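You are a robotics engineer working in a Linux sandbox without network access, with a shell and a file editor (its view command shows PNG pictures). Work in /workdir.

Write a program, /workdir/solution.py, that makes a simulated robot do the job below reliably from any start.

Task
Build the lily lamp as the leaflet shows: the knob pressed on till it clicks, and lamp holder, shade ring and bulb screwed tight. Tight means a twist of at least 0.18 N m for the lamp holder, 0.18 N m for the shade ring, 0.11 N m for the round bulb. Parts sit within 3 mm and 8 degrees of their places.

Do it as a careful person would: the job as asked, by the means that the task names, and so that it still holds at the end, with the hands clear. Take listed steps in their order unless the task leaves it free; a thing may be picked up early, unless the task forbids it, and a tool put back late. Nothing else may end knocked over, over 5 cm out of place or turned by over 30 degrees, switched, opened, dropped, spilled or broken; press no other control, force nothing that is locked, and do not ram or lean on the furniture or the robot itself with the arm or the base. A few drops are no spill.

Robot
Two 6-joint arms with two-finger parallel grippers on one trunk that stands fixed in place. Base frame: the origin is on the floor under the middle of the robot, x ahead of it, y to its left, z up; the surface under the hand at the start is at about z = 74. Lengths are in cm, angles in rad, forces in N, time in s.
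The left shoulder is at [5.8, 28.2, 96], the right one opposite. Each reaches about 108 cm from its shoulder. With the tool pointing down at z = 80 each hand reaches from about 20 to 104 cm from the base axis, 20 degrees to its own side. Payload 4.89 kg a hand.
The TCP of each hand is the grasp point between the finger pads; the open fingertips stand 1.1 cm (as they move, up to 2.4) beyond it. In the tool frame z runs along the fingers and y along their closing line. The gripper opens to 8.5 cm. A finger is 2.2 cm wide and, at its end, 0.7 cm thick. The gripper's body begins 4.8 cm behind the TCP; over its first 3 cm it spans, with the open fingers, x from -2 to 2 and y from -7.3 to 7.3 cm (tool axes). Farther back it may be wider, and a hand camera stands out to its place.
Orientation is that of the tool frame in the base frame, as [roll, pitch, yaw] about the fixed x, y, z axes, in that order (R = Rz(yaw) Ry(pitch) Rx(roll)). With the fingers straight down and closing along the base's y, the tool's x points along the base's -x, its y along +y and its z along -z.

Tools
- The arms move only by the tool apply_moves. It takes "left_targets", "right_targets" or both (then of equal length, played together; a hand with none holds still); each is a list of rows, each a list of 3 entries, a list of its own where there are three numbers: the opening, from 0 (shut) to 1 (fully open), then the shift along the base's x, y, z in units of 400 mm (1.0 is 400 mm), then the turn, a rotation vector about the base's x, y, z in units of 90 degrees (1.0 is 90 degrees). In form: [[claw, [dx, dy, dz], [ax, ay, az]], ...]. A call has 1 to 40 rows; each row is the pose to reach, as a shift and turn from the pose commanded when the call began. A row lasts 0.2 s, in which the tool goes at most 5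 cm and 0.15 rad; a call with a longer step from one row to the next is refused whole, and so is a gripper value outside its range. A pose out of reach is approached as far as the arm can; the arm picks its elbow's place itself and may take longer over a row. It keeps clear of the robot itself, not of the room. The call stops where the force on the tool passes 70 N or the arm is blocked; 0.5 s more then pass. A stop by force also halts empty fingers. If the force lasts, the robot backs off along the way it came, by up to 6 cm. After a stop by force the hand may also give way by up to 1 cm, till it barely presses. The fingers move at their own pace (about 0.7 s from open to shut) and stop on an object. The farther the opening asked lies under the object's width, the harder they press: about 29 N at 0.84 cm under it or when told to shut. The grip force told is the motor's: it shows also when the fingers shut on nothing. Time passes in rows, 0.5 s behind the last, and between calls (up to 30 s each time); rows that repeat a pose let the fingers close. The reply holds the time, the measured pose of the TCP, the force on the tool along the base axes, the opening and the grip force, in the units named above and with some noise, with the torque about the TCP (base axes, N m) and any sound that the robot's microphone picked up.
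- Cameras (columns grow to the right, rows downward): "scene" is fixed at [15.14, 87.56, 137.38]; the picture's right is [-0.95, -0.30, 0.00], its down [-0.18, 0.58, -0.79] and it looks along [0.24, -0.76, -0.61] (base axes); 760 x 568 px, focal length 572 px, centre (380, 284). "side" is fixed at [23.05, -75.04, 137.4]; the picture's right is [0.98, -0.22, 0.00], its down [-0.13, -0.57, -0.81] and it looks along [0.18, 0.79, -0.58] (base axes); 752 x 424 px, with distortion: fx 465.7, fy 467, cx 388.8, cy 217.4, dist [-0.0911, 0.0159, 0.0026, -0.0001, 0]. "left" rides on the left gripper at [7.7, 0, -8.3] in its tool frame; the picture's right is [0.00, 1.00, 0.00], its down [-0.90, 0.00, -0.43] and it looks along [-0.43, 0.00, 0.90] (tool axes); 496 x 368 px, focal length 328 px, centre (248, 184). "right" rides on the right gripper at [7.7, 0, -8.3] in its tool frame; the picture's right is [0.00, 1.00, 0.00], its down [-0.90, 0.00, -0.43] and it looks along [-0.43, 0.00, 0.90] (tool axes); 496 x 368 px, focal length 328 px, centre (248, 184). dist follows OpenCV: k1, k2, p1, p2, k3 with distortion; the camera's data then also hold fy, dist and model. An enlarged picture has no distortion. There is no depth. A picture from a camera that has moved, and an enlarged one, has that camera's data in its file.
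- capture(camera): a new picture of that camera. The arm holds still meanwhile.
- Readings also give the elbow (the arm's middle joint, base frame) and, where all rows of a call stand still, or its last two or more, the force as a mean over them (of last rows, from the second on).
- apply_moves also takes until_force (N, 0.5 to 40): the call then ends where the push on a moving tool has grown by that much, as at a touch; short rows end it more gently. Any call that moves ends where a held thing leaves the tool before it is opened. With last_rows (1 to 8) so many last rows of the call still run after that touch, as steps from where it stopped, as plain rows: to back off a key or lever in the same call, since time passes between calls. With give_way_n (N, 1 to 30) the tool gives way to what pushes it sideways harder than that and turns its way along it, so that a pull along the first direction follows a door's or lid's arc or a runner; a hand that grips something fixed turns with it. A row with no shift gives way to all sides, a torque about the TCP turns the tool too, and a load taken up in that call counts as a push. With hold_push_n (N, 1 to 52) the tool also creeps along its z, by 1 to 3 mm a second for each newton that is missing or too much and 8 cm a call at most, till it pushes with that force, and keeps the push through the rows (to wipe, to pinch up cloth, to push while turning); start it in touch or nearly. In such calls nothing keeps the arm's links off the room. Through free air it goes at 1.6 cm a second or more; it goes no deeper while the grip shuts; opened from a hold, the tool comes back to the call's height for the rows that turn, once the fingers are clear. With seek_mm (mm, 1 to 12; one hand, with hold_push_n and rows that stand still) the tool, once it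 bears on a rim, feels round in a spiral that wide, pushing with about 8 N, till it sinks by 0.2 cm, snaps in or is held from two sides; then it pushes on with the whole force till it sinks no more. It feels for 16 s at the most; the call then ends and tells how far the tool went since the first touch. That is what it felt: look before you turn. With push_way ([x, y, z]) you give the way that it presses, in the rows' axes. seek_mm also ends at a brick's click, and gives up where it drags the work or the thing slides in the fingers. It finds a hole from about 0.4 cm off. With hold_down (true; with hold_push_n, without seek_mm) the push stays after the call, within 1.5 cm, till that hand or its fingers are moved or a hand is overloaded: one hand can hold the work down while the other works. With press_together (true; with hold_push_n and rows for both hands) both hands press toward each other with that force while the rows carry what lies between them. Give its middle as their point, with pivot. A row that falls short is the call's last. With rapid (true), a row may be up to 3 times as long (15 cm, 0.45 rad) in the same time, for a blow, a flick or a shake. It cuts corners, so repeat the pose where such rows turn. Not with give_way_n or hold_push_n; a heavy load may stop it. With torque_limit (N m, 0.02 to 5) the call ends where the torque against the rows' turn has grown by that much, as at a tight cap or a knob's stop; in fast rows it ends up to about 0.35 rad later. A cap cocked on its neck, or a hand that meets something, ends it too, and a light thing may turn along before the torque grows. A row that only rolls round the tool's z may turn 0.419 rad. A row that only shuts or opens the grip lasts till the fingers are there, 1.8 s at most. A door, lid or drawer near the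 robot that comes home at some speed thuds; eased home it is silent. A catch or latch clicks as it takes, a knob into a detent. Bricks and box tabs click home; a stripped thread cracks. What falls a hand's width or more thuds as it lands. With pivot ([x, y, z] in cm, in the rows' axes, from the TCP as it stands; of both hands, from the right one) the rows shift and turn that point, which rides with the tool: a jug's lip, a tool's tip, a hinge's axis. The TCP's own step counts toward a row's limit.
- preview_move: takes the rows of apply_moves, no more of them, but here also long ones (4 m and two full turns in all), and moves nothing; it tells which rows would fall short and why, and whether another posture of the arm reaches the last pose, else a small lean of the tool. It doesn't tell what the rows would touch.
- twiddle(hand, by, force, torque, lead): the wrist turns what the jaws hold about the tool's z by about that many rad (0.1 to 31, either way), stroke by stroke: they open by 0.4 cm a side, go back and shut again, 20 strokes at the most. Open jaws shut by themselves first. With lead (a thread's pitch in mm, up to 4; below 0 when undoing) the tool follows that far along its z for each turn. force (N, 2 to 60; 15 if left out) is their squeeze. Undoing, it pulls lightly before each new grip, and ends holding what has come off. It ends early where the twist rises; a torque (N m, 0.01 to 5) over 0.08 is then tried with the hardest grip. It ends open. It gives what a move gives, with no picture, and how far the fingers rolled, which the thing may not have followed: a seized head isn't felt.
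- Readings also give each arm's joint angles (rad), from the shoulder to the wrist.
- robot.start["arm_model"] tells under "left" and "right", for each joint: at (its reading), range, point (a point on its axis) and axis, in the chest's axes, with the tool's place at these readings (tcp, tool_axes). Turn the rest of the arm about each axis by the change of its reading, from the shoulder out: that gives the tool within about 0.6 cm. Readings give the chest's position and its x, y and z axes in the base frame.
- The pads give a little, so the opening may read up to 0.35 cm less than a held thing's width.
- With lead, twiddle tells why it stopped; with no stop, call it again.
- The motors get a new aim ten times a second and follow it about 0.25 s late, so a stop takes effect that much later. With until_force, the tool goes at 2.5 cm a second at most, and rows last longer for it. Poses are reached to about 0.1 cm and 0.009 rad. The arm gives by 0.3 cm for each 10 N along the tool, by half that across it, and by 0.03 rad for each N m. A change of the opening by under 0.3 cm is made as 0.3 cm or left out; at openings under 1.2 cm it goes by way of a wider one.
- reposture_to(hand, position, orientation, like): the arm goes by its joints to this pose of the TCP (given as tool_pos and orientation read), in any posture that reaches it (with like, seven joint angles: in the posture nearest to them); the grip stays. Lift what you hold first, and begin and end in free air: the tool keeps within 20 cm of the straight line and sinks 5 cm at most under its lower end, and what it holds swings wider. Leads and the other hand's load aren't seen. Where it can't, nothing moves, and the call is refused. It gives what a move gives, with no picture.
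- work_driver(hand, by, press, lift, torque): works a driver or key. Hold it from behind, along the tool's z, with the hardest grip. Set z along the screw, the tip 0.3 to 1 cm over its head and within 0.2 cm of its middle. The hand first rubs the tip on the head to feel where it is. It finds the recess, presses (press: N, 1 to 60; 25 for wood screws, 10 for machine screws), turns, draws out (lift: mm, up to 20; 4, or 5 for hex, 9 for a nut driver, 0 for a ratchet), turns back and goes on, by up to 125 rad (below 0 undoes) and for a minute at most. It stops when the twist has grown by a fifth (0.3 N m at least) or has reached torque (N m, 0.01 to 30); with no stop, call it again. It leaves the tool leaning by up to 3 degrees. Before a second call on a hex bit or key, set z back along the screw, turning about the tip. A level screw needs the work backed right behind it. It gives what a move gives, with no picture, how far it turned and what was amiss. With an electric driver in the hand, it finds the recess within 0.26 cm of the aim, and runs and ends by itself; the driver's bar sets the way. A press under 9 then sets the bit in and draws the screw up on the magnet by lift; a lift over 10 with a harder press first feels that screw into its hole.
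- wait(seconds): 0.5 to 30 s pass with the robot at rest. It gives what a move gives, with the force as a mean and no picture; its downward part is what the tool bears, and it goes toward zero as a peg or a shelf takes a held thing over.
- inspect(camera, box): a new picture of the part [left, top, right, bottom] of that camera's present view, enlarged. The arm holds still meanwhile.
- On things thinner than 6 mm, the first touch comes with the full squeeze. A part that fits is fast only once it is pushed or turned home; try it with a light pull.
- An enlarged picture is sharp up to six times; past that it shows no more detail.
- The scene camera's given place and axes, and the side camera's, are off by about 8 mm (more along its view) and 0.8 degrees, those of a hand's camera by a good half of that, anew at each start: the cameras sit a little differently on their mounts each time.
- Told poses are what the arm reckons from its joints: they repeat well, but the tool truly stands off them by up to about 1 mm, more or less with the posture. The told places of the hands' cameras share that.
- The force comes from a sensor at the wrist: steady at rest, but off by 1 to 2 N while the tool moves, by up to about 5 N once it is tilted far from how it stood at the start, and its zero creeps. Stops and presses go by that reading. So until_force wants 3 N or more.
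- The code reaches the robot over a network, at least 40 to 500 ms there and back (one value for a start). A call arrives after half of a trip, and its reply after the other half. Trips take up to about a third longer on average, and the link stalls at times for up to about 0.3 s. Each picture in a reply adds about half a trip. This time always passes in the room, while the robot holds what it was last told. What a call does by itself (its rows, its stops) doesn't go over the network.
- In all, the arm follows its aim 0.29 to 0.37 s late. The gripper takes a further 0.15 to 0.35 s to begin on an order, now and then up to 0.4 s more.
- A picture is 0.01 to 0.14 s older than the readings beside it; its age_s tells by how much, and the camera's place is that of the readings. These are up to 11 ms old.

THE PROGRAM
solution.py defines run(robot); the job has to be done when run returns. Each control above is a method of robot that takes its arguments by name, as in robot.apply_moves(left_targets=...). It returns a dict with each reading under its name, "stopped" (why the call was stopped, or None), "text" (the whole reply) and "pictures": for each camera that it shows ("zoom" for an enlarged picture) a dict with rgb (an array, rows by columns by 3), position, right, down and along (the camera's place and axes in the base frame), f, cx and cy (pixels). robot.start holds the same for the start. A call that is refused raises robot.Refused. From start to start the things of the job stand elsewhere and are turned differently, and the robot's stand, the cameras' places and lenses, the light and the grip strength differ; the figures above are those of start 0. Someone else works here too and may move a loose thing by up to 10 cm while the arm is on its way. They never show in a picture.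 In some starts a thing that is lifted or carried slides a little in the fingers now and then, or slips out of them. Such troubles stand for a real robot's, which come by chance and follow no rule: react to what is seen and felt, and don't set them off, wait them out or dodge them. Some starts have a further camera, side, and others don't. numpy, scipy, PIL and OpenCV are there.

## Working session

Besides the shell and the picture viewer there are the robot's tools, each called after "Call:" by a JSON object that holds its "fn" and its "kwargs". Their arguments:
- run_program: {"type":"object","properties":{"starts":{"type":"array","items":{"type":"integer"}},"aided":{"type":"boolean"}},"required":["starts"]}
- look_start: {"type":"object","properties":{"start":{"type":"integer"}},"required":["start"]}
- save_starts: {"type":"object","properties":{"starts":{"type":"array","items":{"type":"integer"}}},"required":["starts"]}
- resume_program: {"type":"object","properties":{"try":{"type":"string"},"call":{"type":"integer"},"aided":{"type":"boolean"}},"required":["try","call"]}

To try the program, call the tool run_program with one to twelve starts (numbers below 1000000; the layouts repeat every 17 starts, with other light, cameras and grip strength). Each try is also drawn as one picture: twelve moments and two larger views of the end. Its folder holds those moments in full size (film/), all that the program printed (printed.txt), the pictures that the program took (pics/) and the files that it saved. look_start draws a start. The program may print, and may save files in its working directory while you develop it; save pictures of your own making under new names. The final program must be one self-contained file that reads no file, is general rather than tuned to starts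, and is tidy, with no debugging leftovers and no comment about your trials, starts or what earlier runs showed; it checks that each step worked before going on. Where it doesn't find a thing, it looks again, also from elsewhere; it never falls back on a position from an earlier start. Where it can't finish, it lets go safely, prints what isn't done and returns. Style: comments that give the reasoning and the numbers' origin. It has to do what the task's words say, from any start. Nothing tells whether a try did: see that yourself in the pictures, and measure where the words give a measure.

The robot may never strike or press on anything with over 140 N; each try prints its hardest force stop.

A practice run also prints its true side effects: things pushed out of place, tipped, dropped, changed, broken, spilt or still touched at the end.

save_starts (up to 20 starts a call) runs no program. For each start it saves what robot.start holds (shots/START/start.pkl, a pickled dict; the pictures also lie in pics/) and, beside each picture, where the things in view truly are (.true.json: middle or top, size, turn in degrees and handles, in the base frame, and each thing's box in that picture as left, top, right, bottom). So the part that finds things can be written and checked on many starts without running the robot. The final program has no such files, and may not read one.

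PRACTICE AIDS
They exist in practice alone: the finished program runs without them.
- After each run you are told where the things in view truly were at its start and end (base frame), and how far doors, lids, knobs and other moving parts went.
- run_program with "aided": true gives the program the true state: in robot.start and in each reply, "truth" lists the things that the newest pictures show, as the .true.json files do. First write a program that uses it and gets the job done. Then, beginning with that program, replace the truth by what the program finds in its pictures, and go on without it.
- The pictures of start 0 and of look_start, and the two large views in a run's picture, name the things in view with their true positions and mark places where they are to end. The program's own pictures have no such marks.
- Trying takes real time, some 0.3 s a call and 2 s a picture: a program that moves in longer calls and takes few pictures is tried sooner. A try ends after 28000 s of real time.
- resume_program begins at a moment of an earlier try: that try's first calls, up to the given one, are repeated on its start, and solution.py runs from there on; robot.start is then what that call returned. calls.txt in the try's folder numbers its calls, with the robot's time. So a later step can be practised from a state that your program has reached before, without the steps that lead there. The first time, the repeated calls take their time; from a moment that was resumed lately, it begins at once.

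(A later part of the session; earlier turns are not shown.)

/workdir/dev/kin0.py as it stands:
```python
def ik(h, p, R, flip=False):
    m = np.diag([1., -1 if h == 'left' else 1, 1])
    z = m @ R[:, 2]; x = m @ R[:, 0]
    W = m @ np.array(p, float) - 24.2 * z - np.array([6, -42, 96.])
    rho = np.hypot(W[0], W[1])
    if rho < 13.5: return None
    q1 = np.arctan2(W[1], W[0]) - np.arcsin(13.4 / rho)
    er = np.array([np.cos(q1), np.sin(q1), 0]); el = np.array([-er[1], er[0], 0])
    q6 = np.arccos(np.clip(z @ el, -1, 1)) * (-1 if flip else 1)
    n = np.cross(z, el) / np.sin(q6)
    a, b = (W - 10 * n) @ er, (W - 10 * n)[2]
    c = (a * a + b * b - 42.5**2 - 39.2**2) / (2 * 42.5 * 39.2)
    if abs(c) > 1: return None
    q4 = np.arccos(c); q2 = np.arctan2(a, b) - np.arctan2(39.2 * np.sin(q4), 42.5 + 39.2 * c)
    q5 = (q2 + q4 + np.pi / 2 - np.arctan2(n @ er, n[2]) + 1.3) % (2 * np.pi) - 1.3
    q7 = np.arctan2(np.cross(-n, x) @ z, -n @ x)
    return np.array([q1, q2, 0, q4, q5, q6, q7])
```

View /workdir/v/a.png

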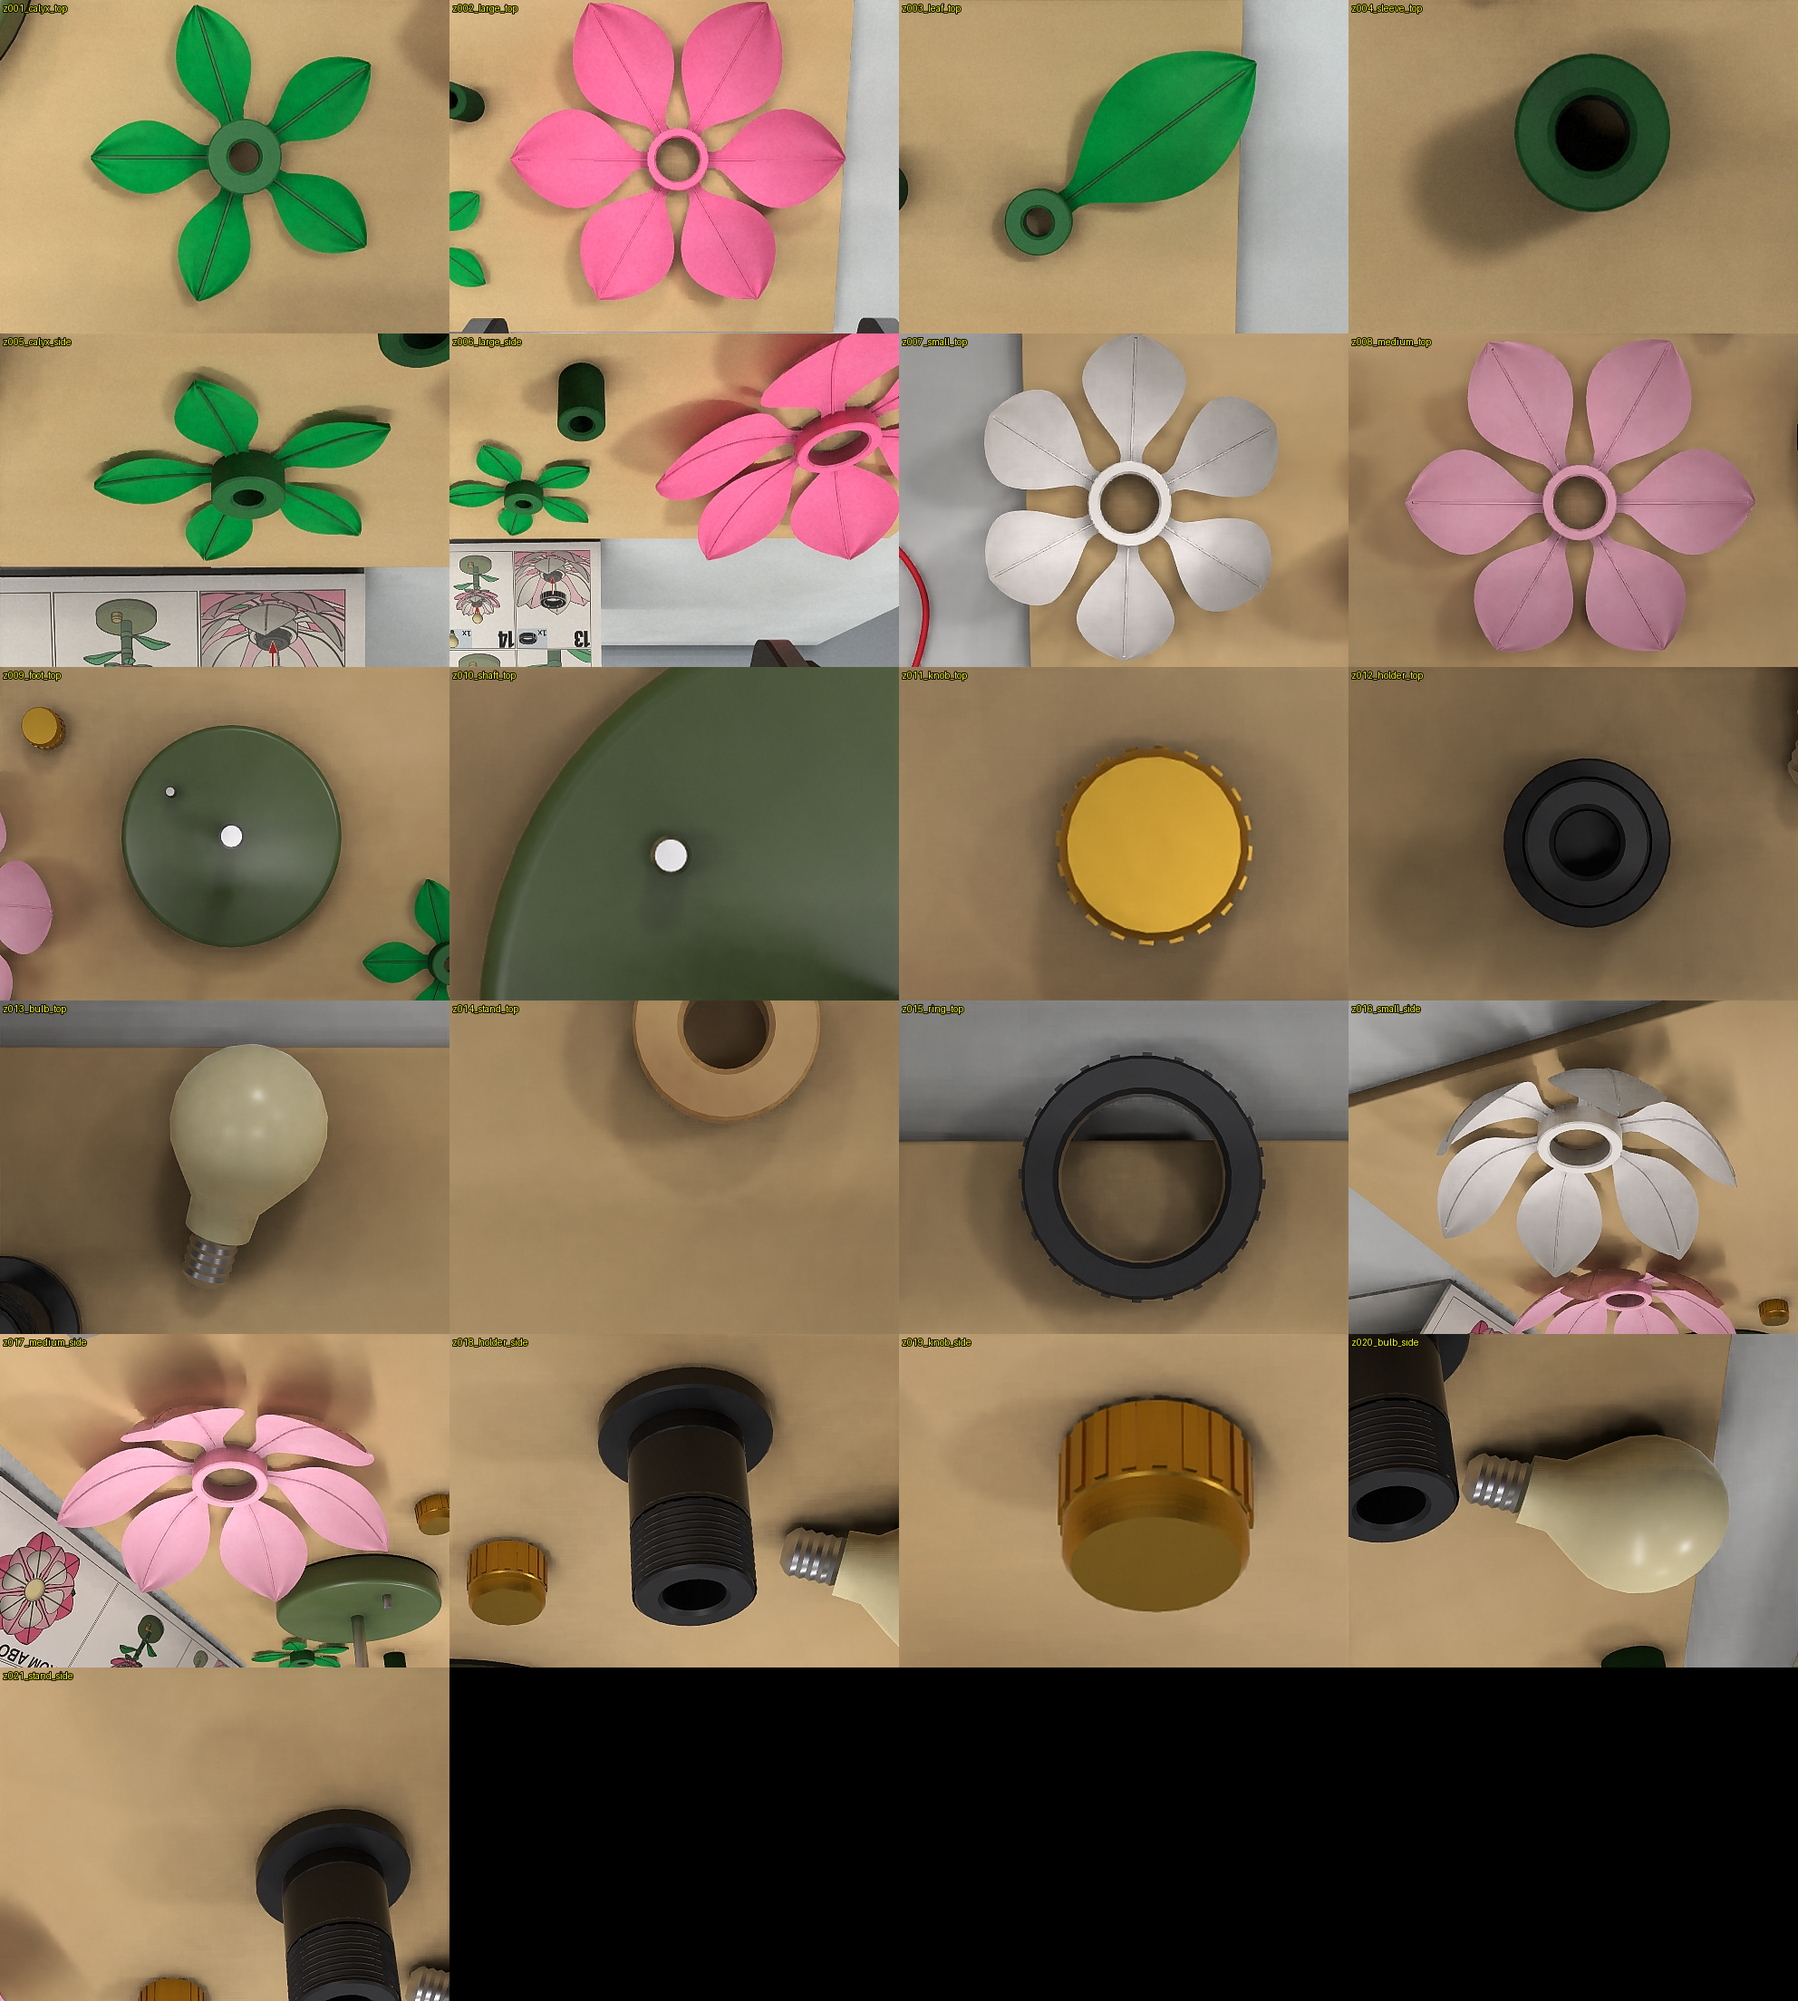

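View /workdir/v/b.png

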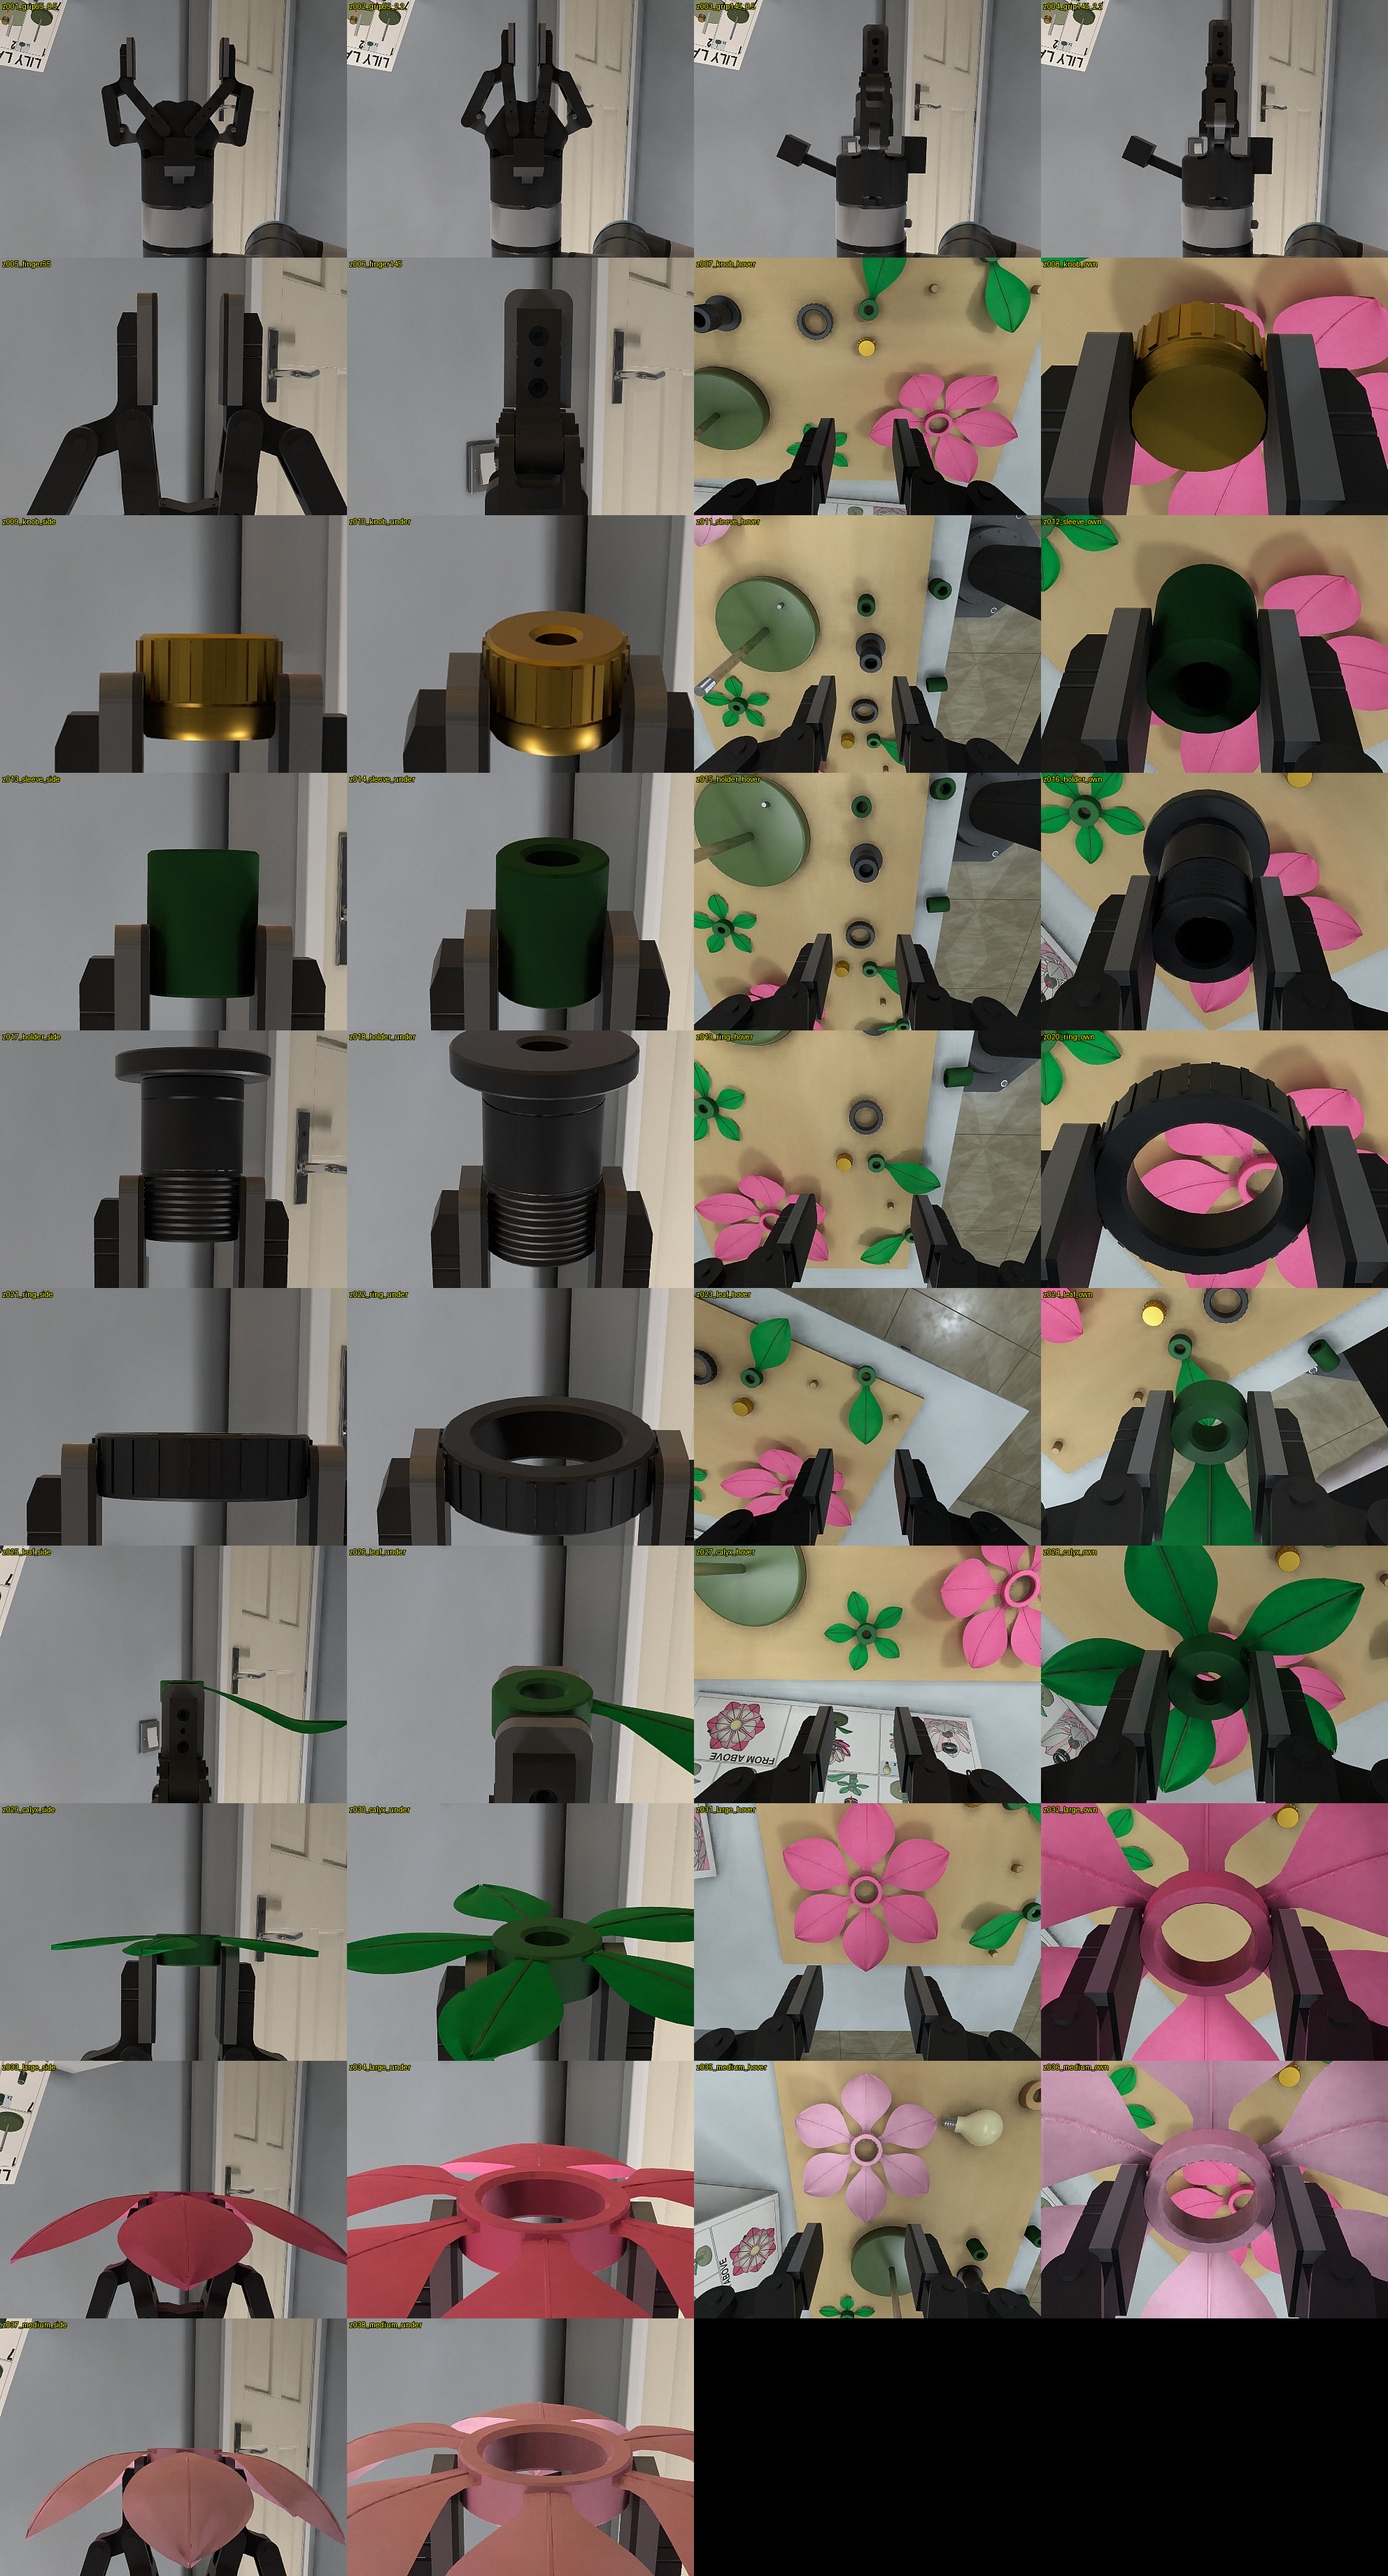

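```bash
cd /workdir && python3 - <<'E'
import json
for s in range(17):
    seen={}
    for c in ('scene','side','left','right'):
        try: t=json.load(open(f'shots/{s}/pics/000_{c}.true.json'))['things']
        except: continue
        for x in t:
            seen[(x['name'],tuple(x.get('centre',[])))]=x
    short={'lamp foot':'FOOT','stem sleeve':'slv','stem leaf':'leaf','green star calyx':'cal','large petal whorl':'L','medium petal whorl':'M','small petal whorl':'S','lamp holder':'hold','shade ring':'ring','round bulb':'bulb','dimmer knob':'knob'}
    o=[]
    for (n,c),x in seen.items():
        if n in short: o.append(f"{short[n]}({c[0]:.0f},{c[1]:.0f},{c[2]:.1f}|{x['yaw']:.0f}"+(f"/{x['tilt']}" if x['tilt'] else '')+')')
    print(s,' '.join(o))
E
```

```text
0 FOOT(49,10,82.4|-90) slv(40,-8,76.3|4) leaf(30,48,75.8|34/5) slv(26,24,75.1|-88/90) leaf(27,34,75.3|100) slv(39,46,76.3|179) cal(56,23,75.5|-90) L(51,42,76.8|-90) M(53,-8,77.1|-90) S(39,-30,77.3|-69) hold(46,25,77.3|-119) ring(29,8,75.5|46) bulb(30,-16,76.5|-137/71) knob(39,21,75.7|52)
1 FOOT(74,5,82.4|-90) slv(64,32,76.3|55) leaf(58,50,74.8|6/35) slv(51,34,75.1|87/90) leaf(57,25,76.2|167) slv(54,14,76.3|77) cal(82,18,75.5|-90) L(76,36,76.8|-90) M(77,-12,77.1|87) S(60,-33,77.3|-77) hold(63,10,77.3|-178) ring(60,17,75.5|167) bulb(64,-25,76.5|10/71) knob(56,6,75.7|14)
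2 FOOT(44,5,82.4|-90) slv(24,4,76.3|-156) leaf(25,48,76.2|89) slv(32,25,76.3|71) leaf(31,34,76.2|-77) slv(21,26,75.1|-89/90) cal(52,18,75.5|-90) L(46,36,76.8|-90) M(46,-12,77.1|-90) S(36,-35,77.3|-112) hold(33,13,77.3|-106) ring(33,3,75.5|125) bulb(34,-8,76.5|-24/71) knob(34,-16,75.7|-25)
3 FOOT(49,10,82.4|-90) slv(33,15,76.3|13) leaf(34,49,76.2|-97) slv(40,18,76.3|164) leaf(32,34,76.2|-90) slv(32,-7,76.3|171) cal(56,23,75.5|-90) L(51,42,76.8|-90) M(53,-8,77.1|-90) S(47,-28,77.3|50) hold(36,-0,77.3|117) ring(27,6,75.2|48/17) bulb(28,-26,76.2|-166/61) knob(27,31,74.8|-30)
4 FOOT(53,11,82.4|-89) slv(47,21,76.3|15) leaf(40,50,76.2|127) slv(41,41,76.3|-165) leaf(39,31,76.2|-14) slv(31,20,75.1|103/90) cal(61,24,75.5|-89) L(55,42,76.8|-89) M(56,-11,77.1|39) S(42,-31,77.3|177) hold(34,13,77.3|-53) ring(36,-21,75.5|167) bulb(36,-5,76.5|-81/71) knob(41,23,75.7|125)
5 FOOT(44,0,82.4|-90) slv(34,-1,76.3|170) leaf(22,45,74.8|93/36) slv(26,-2,76.3|-85) leaf(25,18,76.2|58) slv(34,42,76.3|-168) cal(51,13,75.5|-90) L(46,32,76.8|-90) M(48,-18,77.1|-90) S(48,-37,77.3|-161) hold(24,-11,77.3|-41) ring(32,9,75.5|80) bulb(26,8,76.5|50/71) knob(28,-30,75.7|130)
6 FOOT(74,5,82.4|-90) slv(59,-7,76.3|51) leaf(58,47,76.3|5/2) slv(62,37,76.3|156) leaf(56,26,76.2|-162) slv(51,9,75.1|84/90) cal(82,18,75.5|-90) L(76,36,76.8|-90) M(78,-14,77.1|-90) S(76,-34,77.3|83) hold(66,-12,77.3|142) ring(59,6,75.5|-109) bulb(58,-27,76.5|-74/71) knob(52,-23,74.8|-179)
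7 FOOT(53,6,82.4|-89) slv(36,16,76.3|128) leaf(33,49,76.2|71) slv(42,42,76.3|-40) leaf(36,30,76.2|-89) slv(42,36,76.3|67) cal(60,20,75.5|-89) L(55,38,76.8|-89) M(58,-12,77.1|-89) S(45,-34,77.3|-98) hold(47,20,77.3|-54) ring(35,10,75.5|131) bulb(46,-18,76.5|38/71) knob(44,-8,75.7|-161)
8 FOOT(49,0,82.4|-90) slv(39,25,76.3|96) leaf(35,40,76.2|56) slv(39,18,76.3|167) leaf(32,24,76.2|-90) slv(34,13,76.3|95) cal(56,13,75.5|-90) L(53,32,76.8|-94) M(53,-18,77.1|-90) S(39,-42,77.3|24) hold(37,-14,77.3|-76) bulb(36,4,76.5|9/71) knob(27,22,74.8|66)
9 FOOT(59,0,82.4|-90) slv(35,10,75.1|95/90) leaf(42,36,76.2|24) slv(37,-5,75.4|-164) leaf(41,22,76.2|164) slv(46,-3,76.3|-5) cal(66,13,75.5|-90) L(61,32,76.8|-90) M(63,-18,77.1|-90) S(46,-40,77.3|128) hold(46,3,77.3|-158) ring(46,14,75.5|-80) bulb(51,-21,76.5|-13/71) knob(49,21,75.7|21)
10 FOOT(49,8,82.4|-90) slv(25,25,75.1|75/90) leaf(35,44,76.2|114) slv(38,10,76.3|3) leaf(31,34,76.2|177) slv(26,7,75.1|92/90) cal(56,21,75.5|-90) L(51,40,76.8|-90) M(53,-10,77.1|-90) S(43,-26,77.3|-90) hold(40,-10,77.3|78) ring(30,-19,75.5|-153) bulb(32,-27,76.5|-19/71) knob(38,18,75.7|-175)
11 FOOT(44,-0,82.4|-3) slv(38,10,76.3|134) leaf(32,40,76.2|85) slv(40,-15,76.3|-6) leaf(32,24,76.2|-90) slv(33,5,76.3|162) cal(56,13,75.5|-90) L(51,32,76.8|-90) M(53,-18,77.1|-90) S(39,-36,77.3|-13) hold(29,-4,77.3|133) ring(29,-12,75.5|51) bulb(51,-34,76.5|-167/71) knob(27,9,75.2|162/29)
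12 FOOT(54,11,82.4|-90) slv(31,8,75.1|-93/90) leaf(39,54,75.1|-167/35) slv(52,24,76.3|66) leaf(34,20,76.2|-81) slv(41,15,76.3|-71) cal(61,24,75.5|-90) L(55,42,76.8|-90) M(58,-8,77.1|-90) S(44,-33,77.2|22/17) hold(42,22,77.3|-103) ring(41,5,75.5|-33) bulb(39,-20,76.5|36/71) knob(43,29,75.7|27)
13 FOOT(44,5,82.4|-90) slv(25,10,76.3|24) leaf(29,44,76.2|126) slv(42,22,76.3|-153) leaf(25,25,75.8|-3/6) slv(30,35,76.3|-101) cal(52,18,75.5|-90) L(46,36,76.8|-90) M(48,-14,77.1|-90) S(44,-33,77.3|-2) hold(31,-10,77.3|93) ring(24,-27,75.5|27) bulb(27,-4,76.5|-17/71) knob(38,-6,75.7|176)
14 FOOT(49,10,82.4|-90) slv(26,7,75.1|96/90) leaf(32,46,76.2|-90) slv(29,-4,76.3|7) leaf(32,33,76.2|135) slv(38,47,76.3|-106) cal(56,23,75.5|-90) L(51,42,76.8|-90) M(53,-8,77.1|-90) S(36,-26,77.3|-171) hold(29,18,77.3|104) ring(28,-13,75.2|159/18) bulb(52,-27,76.5|-147/71) knob(37,6,75.7|89)
15 FOOT(44,10,82.4|-90) slv(34,20,76.3|-162) leaf(27,50,76.2|45) slv(24,7,76.3|154) leaf(28,33,76.2|127) slv(31,8,76.3|11) cal(52,23,75.5|-90) L(46,42,76.8|-90) M(48,-8,77.1|-90) S(44,-27,77.3|-172) hold(26,13,77.3|171) ring(23,-18,75.2|76/19) bulb(29,-24,76.5|-120/71) knob(36,-5,75.7|-14)
16 FOOT(49,5,82.4|-90) slv(47,23,76.3|63) leaf(30,38,76.2|-70) slv(40,16,76.3|17) leaf(29,26,76.2|-166) slv(39,-5,76.3|29) cal(56,18,75.5|-90) L(51,36,76.8|-90) M(53,-14,77.1|-90) S(50,-34,77.3|-81) hold(34,-3,77.3|169) ring(32,-29,75.5|43) bulb(28,10,76.1|-158/59) knob(37,4,75.7|144)
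```

```bash
cd /workdir && python3 - <<'E'
import json,pickle,numpy as np
exec(open('dev/base0.py').read()); exec(open('dev/kin0.py').read())
for s in range(17):
    st=pickle.load(open(f'shots/{s}/start.pkl','rb'))
    e=[]
    for h in ('left','right'):
        q=ik(h,st[h+'_tool_pos'],Ro.from_euler('xyz',st[h+'_orientation']).as_matrix()); e.append(np.abs(q-st[h+'_joint angles']).max())
    seen={}
    for c in ('scene','side','left','right'):
        try: t=json.load(open(f'shots/{s}/pics/000_{c}.true.json'))['things']
        except: continue
        for x in t: seen[(x['name'],tuple(x.get('centre',[])))]=x
    foot=[c for (n,c) in seen if n=='lamp foot'][0]
    o=[f"{n}({c[0]-foot[0]:.0f},{c[1]-foot[1]:.0f},top {x.get('foot_top_z',[0,0])[1]})" for (n,c),x in seen.items() if c and not any(k in n for k in ('stem','whorl','lamp foot','holder','calyx','ring','bulb','knob'))]
    print(s,st['left_tool_pos'],st['right_tool_pos'],st['chest position'],np.round(e,3),' '.join(o) if s in (0,1,5,9) else len(o))
for h in ('left','right'):
    for j in st['arm_model'][h]['joints'] if 'joints' in st['arm_model'][h] else [st['arm_model'][h]]: print(j)
print(st.keys())
E
```

```text
0 [59.47, 27.69, 103.45] [60.11, -17.26, 101.45] [-0.01, 0.01, 95.99] [0.001 0.001] lily lamp leaflet(28,-3,top 100.5) red plug(19,-51,top 75.4)
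1 [56.92, 24.2, 100.99] [56.61, -21.87, 104.65] [0.0, -0.0, 96.0] [0.001 0.002] lamp work board(-3,0,top 76.4)
2 [52.04, 20.87, 105.57] [51.1, -23.07, 104.19] [0.0, 0.02, 96.01] [0.002 0.001] 2
3 [67.07, 27.04, 106.87] [53.75, -15.97, 104.78] [-0.01, -0.0, 95.99] [0.001 0.002] 2
4 [61.11, 33.49, 105.5] [61.72, -19.93, 105.27] [0.01, 0.01, 95.99] [0.002 0.001] 2
5 [52.86, 18.64, 108.69] [56.11, -24.13, 99.69] [0.01, -0.02, 96.0] [0.002 0.001] lily lamp leaflet(28,2,top 100.5) red plug(19,-51,top 75.4)
6 [68.63, 32.66, 107.3] [59.67, -22.35, 108.32] [0.0, -0.01, 95.99] [0.001 0.001] 1
7 [50.29, 24.83, 109.56] [54.28, -13.89, 109.4] [-0.01, -0.0, 96.01] [0.001 0.002] 2
8 [69.54, 26.13, 99.47] [60.66, -32.34, 109.99] [-0.0, -0.0, 96.0] [0.001 0.001] 3
9 [53.34, 17.26, 106.82] [48.61, -37.02, 99.46] [0.0, 0.01, 96.01] [0.002 0.002] red lead(8,-54,top 0) lamp work board(-3,0,top 76.4)
10 [67.91, 29.48, 107.27] [52.72, -18.97, 104.84] [-0.01, -0.02, 95.99] [0.001 0.002] 2
11 [54.99, 10.93, 106.85] [55.14, -50.17, 99.86] [-0.0, 0.01, 96.0] [0.001 0.001] 2
12 [54.7, 25.45, 105.75] [54.04, -14.8, 100.81] [-0.0, 0.01, 95.99] [0.002 0.001] 2
13 [62.79, 31.89, 103.47] [60.12, -14.72, 110.12] [0.0, 0.01, 96.0] [0.001 0.002] 2
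14 [52.33, 20.2, 105.15] [59.33, -28.42, 99.76] [0.01, 0.01, 96.0] [0.001 0.001] 2
15 [68.86, 32.81, 102.44] [59.62, -26.2, 104.25] [0.0, -0.0, 95.98] [0.002 0.001] 2
16 [68.06, 34.01, 104.84] [65.63, -18.59, 104.98] [0.01, -0.01, 95.98] [0.001 0.001] 2
{'at': [-0.08796, 0.30229, 0.0, 1.46189, 1.76453, 1.5701, -0.08762], 'range': [[-2.96706, 2.96706], [-1.65806, 1.95477], [0.0, 0.0], [0.03491, 2.86234], [-1.15192, 4.76475], [-2.96706, 2.96706], [-3.05433, 3.05433]], 'point': [[6.0, 42.0, 0.0], [7.21, 28.25, 0.0], [7.21, 28.25, 0.0], [18.66, 42.41, 40.57], [56.99, 45.8, 33.04], [58.1, 33.14, 33.04], [68.07, 34.02, 23.05]], 'axis': [[0.0, 0.0, -1.0], [-0.0879, 0.9961, 0.0], [0.0, 0.0, 0.0], [-0.0879, 0.9961, 0.0], [0.0879, -0.9961, 0.0], [0.9961, 0.0879, 0.0003], [-0.0004, 0.0007, 1.0]], 'slides': [False, False, False, False, False, False, False], 'tcp': [68.07, 34.01, 8.84], 'tool_axes': [[-1.0, -0.0004, -0.0004], [-0.0004, 1.0, -0.0007], [0.0004, -0.0007, -1.0]]}
{'at': [0.16319, 0.33755, 0.0, 1.41092, 1.7483, 1.57062, 0.16319], 'range': [[-2.96706, 2.96706], [-1.65806, 1.95477], [0.0, 0.0], [0.03491, 2.86234], [-1.15192, 4.76475], [-2.96706, 2.96706], [-3.05433, 3.05433]], 'point': [[6.0, -42.0, 0.0], [3.76, -28.38, 0.0], [3.76, -28.38, 0.0], [19.77, -39.02, 40.1], [57.84, -32.76, 33.18], [55.78, -20.22, 33.18], [65.65, -18.6, 23.18]], 'axis': [[0.0, 0.0, 1.0], [-0.1624, 0.9867, 0.0], [0.0, 0.0, 0.0], [-0.1624, 0.9867, 0.0], [0.1624, -0.9867, 0.0], [-0.9867, -0.1624, 0.0], [-0.0001, 0.0002, -1.0]], 'slides': [False, False, False, False, False, False, False], 'tcp': [65.65, -18.6, 8.97], 'tool_axes': [[-1.0, 0.0001, 0.0001], [0.0001, 1.0, 0.0002], [-0.0001, 0.0002, -1.0]]}
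dict_keys(['stopped', 'text', 't', 'left_tool_pos', 'left_orientation', 'left_contact_force', 'left_moment', 'left_finger_gap', 'left_grasp_force', 'left_joint angles', 'left_elbow', 'right_tool_pos', 'right_orientation', 'right_contact_force', 'right_moment', 'right_finger_gap', 'right_grasp_force', 'right_joint angles', 'right_elbow', 'chest position', 'chest axes', 'pictures', 'arm_model'])
```

```bash
mkdir -p /workdir/dev/src && cd /workdir && cat > dev/src/00_head.py <<'E'
"""Builds the lily lamp of the leaflet with two arms and their hand cameras.

Every part has a measured shape model. The hand cameras find the parts by fitting
these models to the edges in their pictures; a planner then picks a hand and a grip
that can both take a part and bring it home without touching anything else. What the
hand holds is measured again before it goes onto the lamp, and each step is checked
by feel and in a picture before the next begins.

Lengths are in cm, angles in rad, forces in N. A pose is a 4 x 4 matrix.
"""
import itertools

import cv2
import numpy as np
from scipy.spatial.transform import Rotation

UP = np.array([0.0, 0.0, 1.0])
DEG = np.pi / 180
TURN = 2 * np.pi


class Setback(Exception):
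    """A step went wrong in a way that a new look and a new try may mend."""


# --------------------------------------------------------------------------- poses

def rot(vector):
    """Rotation matrix of a rotation vector."""
    return cv2.Rodrigues(np.asarray(vector, float))[0]


def rotvec(matrix):
    return Rotation.from_matrix(matrix[:3, :3]).as_rotvec()


def pose(place=(0, 0, 0), axes=None):
    T = np.eye(4)
    T[:3, 3] = place
    if axes is not None:
        T[:3, :3] = axes
    return T


def shift(x=0.0, y=0.0, z=0.0):
    return pose((x, y, z))


def spin(x=0.0, y=0.0, z=0.0):
    return pose(axes=rot((x, y, z)))


def inverse(T):
    return pose(-T[:3, :3].T @ T[:3, 3], T[:3, :3].T)


def carry(T, points):
    """Points given in the frame T, told in the frame that T itself is given in."""
    return np.asarray(points, float) @ T[:3, :3].T + T[:3, 3]


def norm(v):
    return np.linalg.norm(v, axis=-1)


def unit(v):
    return v / np.maximum(norm(v), 1e-9)[..., None]


def wrap(angle, period=TURN):
    return (angle + period / 2) % period - period / 2


def between(a, b):
    """The shortest rotation vector that takes direction a to direction b."""
    axis = np.cross(a, b)
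    return unit(axis) * np.arctan2(norm(axis), a @ b)


def tilt_of(T):
    return np.arccos(np.clip(T[2, 2], -1, 1))


def yaw_of(T):
    """The turn about the upright that is left when the tilt is taken out."""
    return np.arctan2(T[1, 0] - T[0, 1], T[0, 0] + T[1, 1])


def upright(place, yaw=0.0):
    return pose(place, rot((0, 0, yaw)))


# The tool with its fingers straight down and closing along y; its camera is towards -x.
FINGERS_DOWN = spin(y=np.pi)

E
cat > dev/src/20_arm.py <<'E'

# ---------------------------------------------------------------------------- arms

# Link lengths and joint ranges, as robot.start["arm_model"] gives them for the right arm;
# the left arm is its mirror image. The ranges are cut short by a margin; the elbow's also
# by what keeps the forearm off the upper arm.
ARM_BASE = np.array([6.0, -42.0, 96.0])
UPPER_ARM, FOREARM, SIDE_STEP, WRIST_STEP, HAND_LENGTH = 42.5, 39.2, 13.4, 10.0, 24.2
JOINT_LOW = np.array([-2.8, -1.55, 0.3, -1.05, 0.3, -2.97])
JOINT_HIGH = np.array([2.8, 1.85, 2.70, 4.65, 2.8, 2.97])
ROLL_LIMIT = JOINT_HIGH[5]

FULL_GAP = 8.5
ROW_STEP, ROW_TURN, ROW_ROLL = 4.5, 0.14, 0.40   # a tenth under what a row may do
MAX_ROWS = 40


class Arm:
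    """One arm: its readings, its inverse kinematics and its moves."""

    def __init__(self, link, side):
        self.link, self.side = link, side
        self.sign = 1.0 if side == "right" else -1.0
        self.mirror = np.array([1.0, self.sign, 1.0])
        self.base = ARM_BASE * self.mirror
        self.opening = 0.0 if self.read("grasp_force") > 5 else min(self.gap, FULL_GAP)

    def read(self, name):
        return np.array(self.link.readings[f"{self.side}_{name}"])

    @property
    def pose(self):
        return pose(self.read("tool_pos"), Rotation.from_euler("xyz", self.read("orientation")).as_matrix())

    @property
    def gap(self):
        return float(self.read("finger_gap"))

    @property
    def roll(self):
        """The last joint, counted positive about the tool's z."""
        return self.sign * self.read("joint angles")[6]

    def solve(self, T):
        """Joint angles (elbow up) for a tool pose, and the places of the wrist's middle,
        of the joint before it and of the forearm's end; None where the arm is too short."""
        x, z = T[:3, 0] * self.mirror, T[:3, 2] * self.mirror
        wrist = T[:3, 3] * self.mirror - HAND_LENGTH * z - ARM_BASE
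        radius = np.hypot(wrist[0], wrist[1])
        if radius <= SIDE_STEP:
            return None
        q1 = np.arctan2(wrist[1], wrist[0]) - np.arcsin(SIDE_STEP / radius)
        out, across = np.array([np.cos(q1), np.sin(q1), 0]), np.array([-np.sin(q1), np.cos(q1), 0])
        q5 = np.arccos(np.clip(z @ across, -1, 1))
        step = unit((z @ out) * UP - z[2] * out)
        knuckle = wrist - WRIST_STEP * step
        a, b = knuckle @ out, knuckle[2]
        bend = (a * a + b * b - UPPER_ARM ** 2 - FOREARM ** 2) / (2 * UPPER_ARM * FOREARM)
        if abs(bend) >= 1:
            return None
        q3 = np.arccos(bend)
        q2 = np.arctan2(a, b) - np.arctan2(FOREARM * np.sin(q3), UPPER_ARM + FOREARM * bend)
        q4 = (q2 + q3 + np.pi / 2 - np.arctan2(step @ out, step[2]) + 1.3) % TURN - 1.3
        q6 = np.arctan2(step @ T[:3, 1] * 0 + self.sign * (step @ (T[:3, 1] * self.mirror)), -step @ x)
        places = (np.array([wrist, knuckle, knuckle - SIDE_STEP * across]) + ARM_BASE) * self.mirror
        return np.array([q1, q2, q3, q4, q5, self.sign * q6]), places

    def reaches(self, T):
        found = self.solve(T)
        return found is not None and bool(np.all((found[0] > JOINT_LOW) & (found[0] < JOINT_HIGH)))

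    def roll_at(self, T):
        return self.solve(T)[0][5]

    def rolled(self, T, roll):
        """The pose T, turned about the tool's z till the last joint stands at roll."""
        return T @ spin(z=roll - self.roll_at(T))

    # ---- paths: lists of poses, a row apart

    @staticmethod
    def eased(rows):
        """Shares of a way that takes so many rows at full pace; half pace at its ends
        keeps the arm from overshooting."""
        pace = np.ones(int(np.ceil(rows + 1 + 1e-6)))
        pace[[0, -1]] = 0.5
        return np.cumsum(pace) / pace.sum()

    def line(self, A, B, step=ROW_STEP, turn=ROW_TURN):
        way, twist = B[:3, 3] - A[:3, 3], rotvec(B @ inverse(A))
        return [pose(A[:3, 3] + u * way, rot(u * twist) @ A[:3, :3])
                for u in self.eased(max(norm(way) / step, norm(twist) / turn))]

    def arc(self, A, B):
        """A way from A to B that bends round the arm's base, near which the tool can't go,
        and on which the last joint runs evenly, so never into its stop. None if out of reach."""
        ends = [T[:3, 3] - self.base for T in (A, B)]
        a, b = (np.array([np.hypot(p[0], p[1]), np.arctan2(p[1], p[0]), p[2]]) for p in ends)
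        lean = between(A[:3, 2], B[:3, 2])
        if self.solve(A) is None or self.solve(B) is None:
            return None
        first, last = self.roll_at(A), self.roll_at(B)

        def at(u):
            radius, bearing, height = a + u * (b - a)
            T = pose(self.base + [radius * np.cos(bearing), radius * np.sin(bearing), height],
                     rot(u * lean) @ A[:3, :3])
            return self.rolled(T, first + u * (last - first)) if self.solve(T) else None

        coarse = [at(u) for u in np.linspace(0, 1, 9)]
        if any(T is None for T in coarse):
            return None
        rows = 8.4 * max(max(norm(Q[:3, 3] - P[:3, 3]) / ROW_STEP, norm(rotvec(Q @ inverse(P))) / ROW_TURN)
                         for P, Q in zip(coarse, coarse[1:]))
        path = [at(u) for u in self.eased(rows)]
        return None if any(T is None for T in path) else path

    # ---- moves

    def play(self, path, **options):
        """Runs a path with the present opening. Tells why it stopped early, or None."""
        claw = float(np.clip(self.opening / FULL_GAP, 0, 1))
        for first in range(0, len(path), MAX_ROWS):
            here = self.pose
            rows = [[claw, ((T[:3, 3] - here[:3, 3]) / 40).tolist(),
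                     (rotvec(T @ inverse(here)) / (np.pi / 2)).tolist()] for T in path[first:first + MAX_ROWS]]
            reply = self.link.call("apply_moves", **{f"{self.side}_targets": rows}, **options)
            if reply["stopped"]:
                return reply["stopped"]
        return None

    def follow(self, path):
        """A move through free air, which has to arrive."""
        stopped = self.play(path)
        if stopped or norm(self.pose[:3, 3] - path[-1][:3, 3]) > 0.5:
            raise Setback(f"the {self.side} arm didn't get through: {stopped or 'out of reach'}")

    def go(self, T, step=ROW_STEP):
        self.follow(self.line(self.pose, T, step))

    def feel(self, T, force=4.0, step=0.5):
        """Moves towards T till something is touched; tells whether it was."""
        return self.play(self.line(self.pose, T, step), until_force=force) is not None

    def set_fingers(self, opening):
        """A row that only works the grip lasts till the fingers are there."""
        self.opening = opening
        claw = float(np.clip(opening / FULL_GAP, 0, 1))
        self.link.call("apply_moves", **{f"{self.side}_targets": [[claw, [0, 0, 0], [0, 0, 0]]] * 2})

    def twist(self, angle, pace=ROW_ROLL, **options):
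        """Rolls the tool about its own z."""
        count = int(np.ceil(abs(angle) / pace))
        axis, claw = self.pose[:3, 2], float(np.clip(self.opening / FULL_GAP, 0, 1))
        rows = [[claw, [0, 0, 0], (axis * angle * (i + 1) / count / (np.pi / 2)).tolist()] for i in range(count)]
        return self.link.call("apply_moves", **{f"{self.side}_targets": rows}, **options)["stopped"]


class Link:
    """The line to the robot; it keeps the newest readings, which picture replies lack."""

    def __init__(self, robot):
        self.robot = robot
        self.readings = robot.start if "left_tool_pos" in robot.start else robot.wait(seconds=0.5)
        self.sounds = []

    def call(self, name, **arguments):
        try:
            reply = getattr(self.robot, name)(**arguments)
        except self.robot.Refused as refusal:
            raise Setback(f"{name} was refused: {refusal}") from refusal
        if "left_tool_pos" in reply:
            self.readings = reply
        if reply.get("heard"):
            self.sounds.append(str(reply["heard"]))
        return reply

E
sed -i 's/step @ T\[:3, 1\] \* 0 + self.sign/self.sign/' dev/src/20_arm.py
cat > /tmp/t.py <<'E'
import pickle
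for f in ('00_head','20_arm'): exec(open(f'dev/src/{f}.py').read())
exec(open('dev/kin0.py').read())
class R: start=pickle.load(open('shots/3/start.pkl','rb'))
l=Link(R)
for h in ('left','right'):
    a=Arm(l,h); print(a.solve(a.pose),a.read('joint angles'),a.roll)
    for i in range(3):
        T=a.pose@spin(*np.random.randn(3)*[.3,.3,1.5]); print(a.solve(T)[0],ik(h,T[:3,3],T[:3,:3]))
    print(a.roll_at(a.pose@spin(z=0.5))-a.roll)
    print(R.start['arm_model'][h]['point'][4:])
E
python3 /tmp/t.py
```

```text
(array([ 0.02481973,  0.30235381,  1.40876564,  1.7091622 ,  1.56915141,
       -0.02641237]), array([[ 67.11833846,  27.07861924, 131.06992091],
       [ 57.12143755,  27.3267906 , 131.08949331],
       [ 57.45398782,  40.72266349, 131.08949331]])) [0.024 0.302 0.    1.41  1.71  1.569 0.026] -0.026
[-0.00670315  0.48337958  1.106004    1.27388239  1.48934172 -0.94230037] [-0.00670315  0.48337958  0.          1.106004    1.27388239  1.48934172
  0.94230037]
[0.00690259 0.21032624 1.58254281 1.96810995 1.52374982 0.18621921] [ 0.00690259  0.21032624  0.          1.58254281  1.96810995  1.52374982
 -0.18621921]
[-0.01301973  0.14871802  1.7186984   2.18822366  1.47337683 -1.83071989] [-0.01301973  0.14871802  0.          1.7186984   2.18822366  1.47337683
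  1.83071989]
0.4995876310079122
[[57.42, 40.02, 35.07], [57.11, 27.32, 35.07], [67.09, 27.06, 25.06]]
(array([0.2498738 , 0.10873739, 1.70081187, 1.8096949 , 1.57022185,
       0.24828119]), array([[ 53.75002284, -15.9843422 , 128.97999575],
       [ 44.06058659, -18.45715901, 128.97853937],
       [ 47.37416115, -31.44100373, 128.97853937]])) [0.25  0.11  0.    1.7   1.81  1.571 0.25 ] 0.25
[ 0.10795089 -0.06483534  2.02588145  2.28267599  1.26290398 -0.39440444] [ 0.10795089 -0.06483534  0.          2.02588145  2.28267599  1.26290398
 -0.39440444]
[ 0.07281248 -0.03804443  1.96965136  2.1416977   1.185851    0.02488584] [ 0.07281248 -0.03804443  0.          1.96965136  2.1416977   1.185851
  0.02488584]
[0.22521146 0.2246916  1.52186148 1.51903151 1.51665869 1.38713279] [0.22521146 0.2246916  0.         1.52186148 1.51903151 1.51665869
 1.38713279]
0.4982811916473716
[[47.22, -30.74, 32.97], [44.07, -18.43, 32.97], [53.76, -15.96, 22.97]]
```

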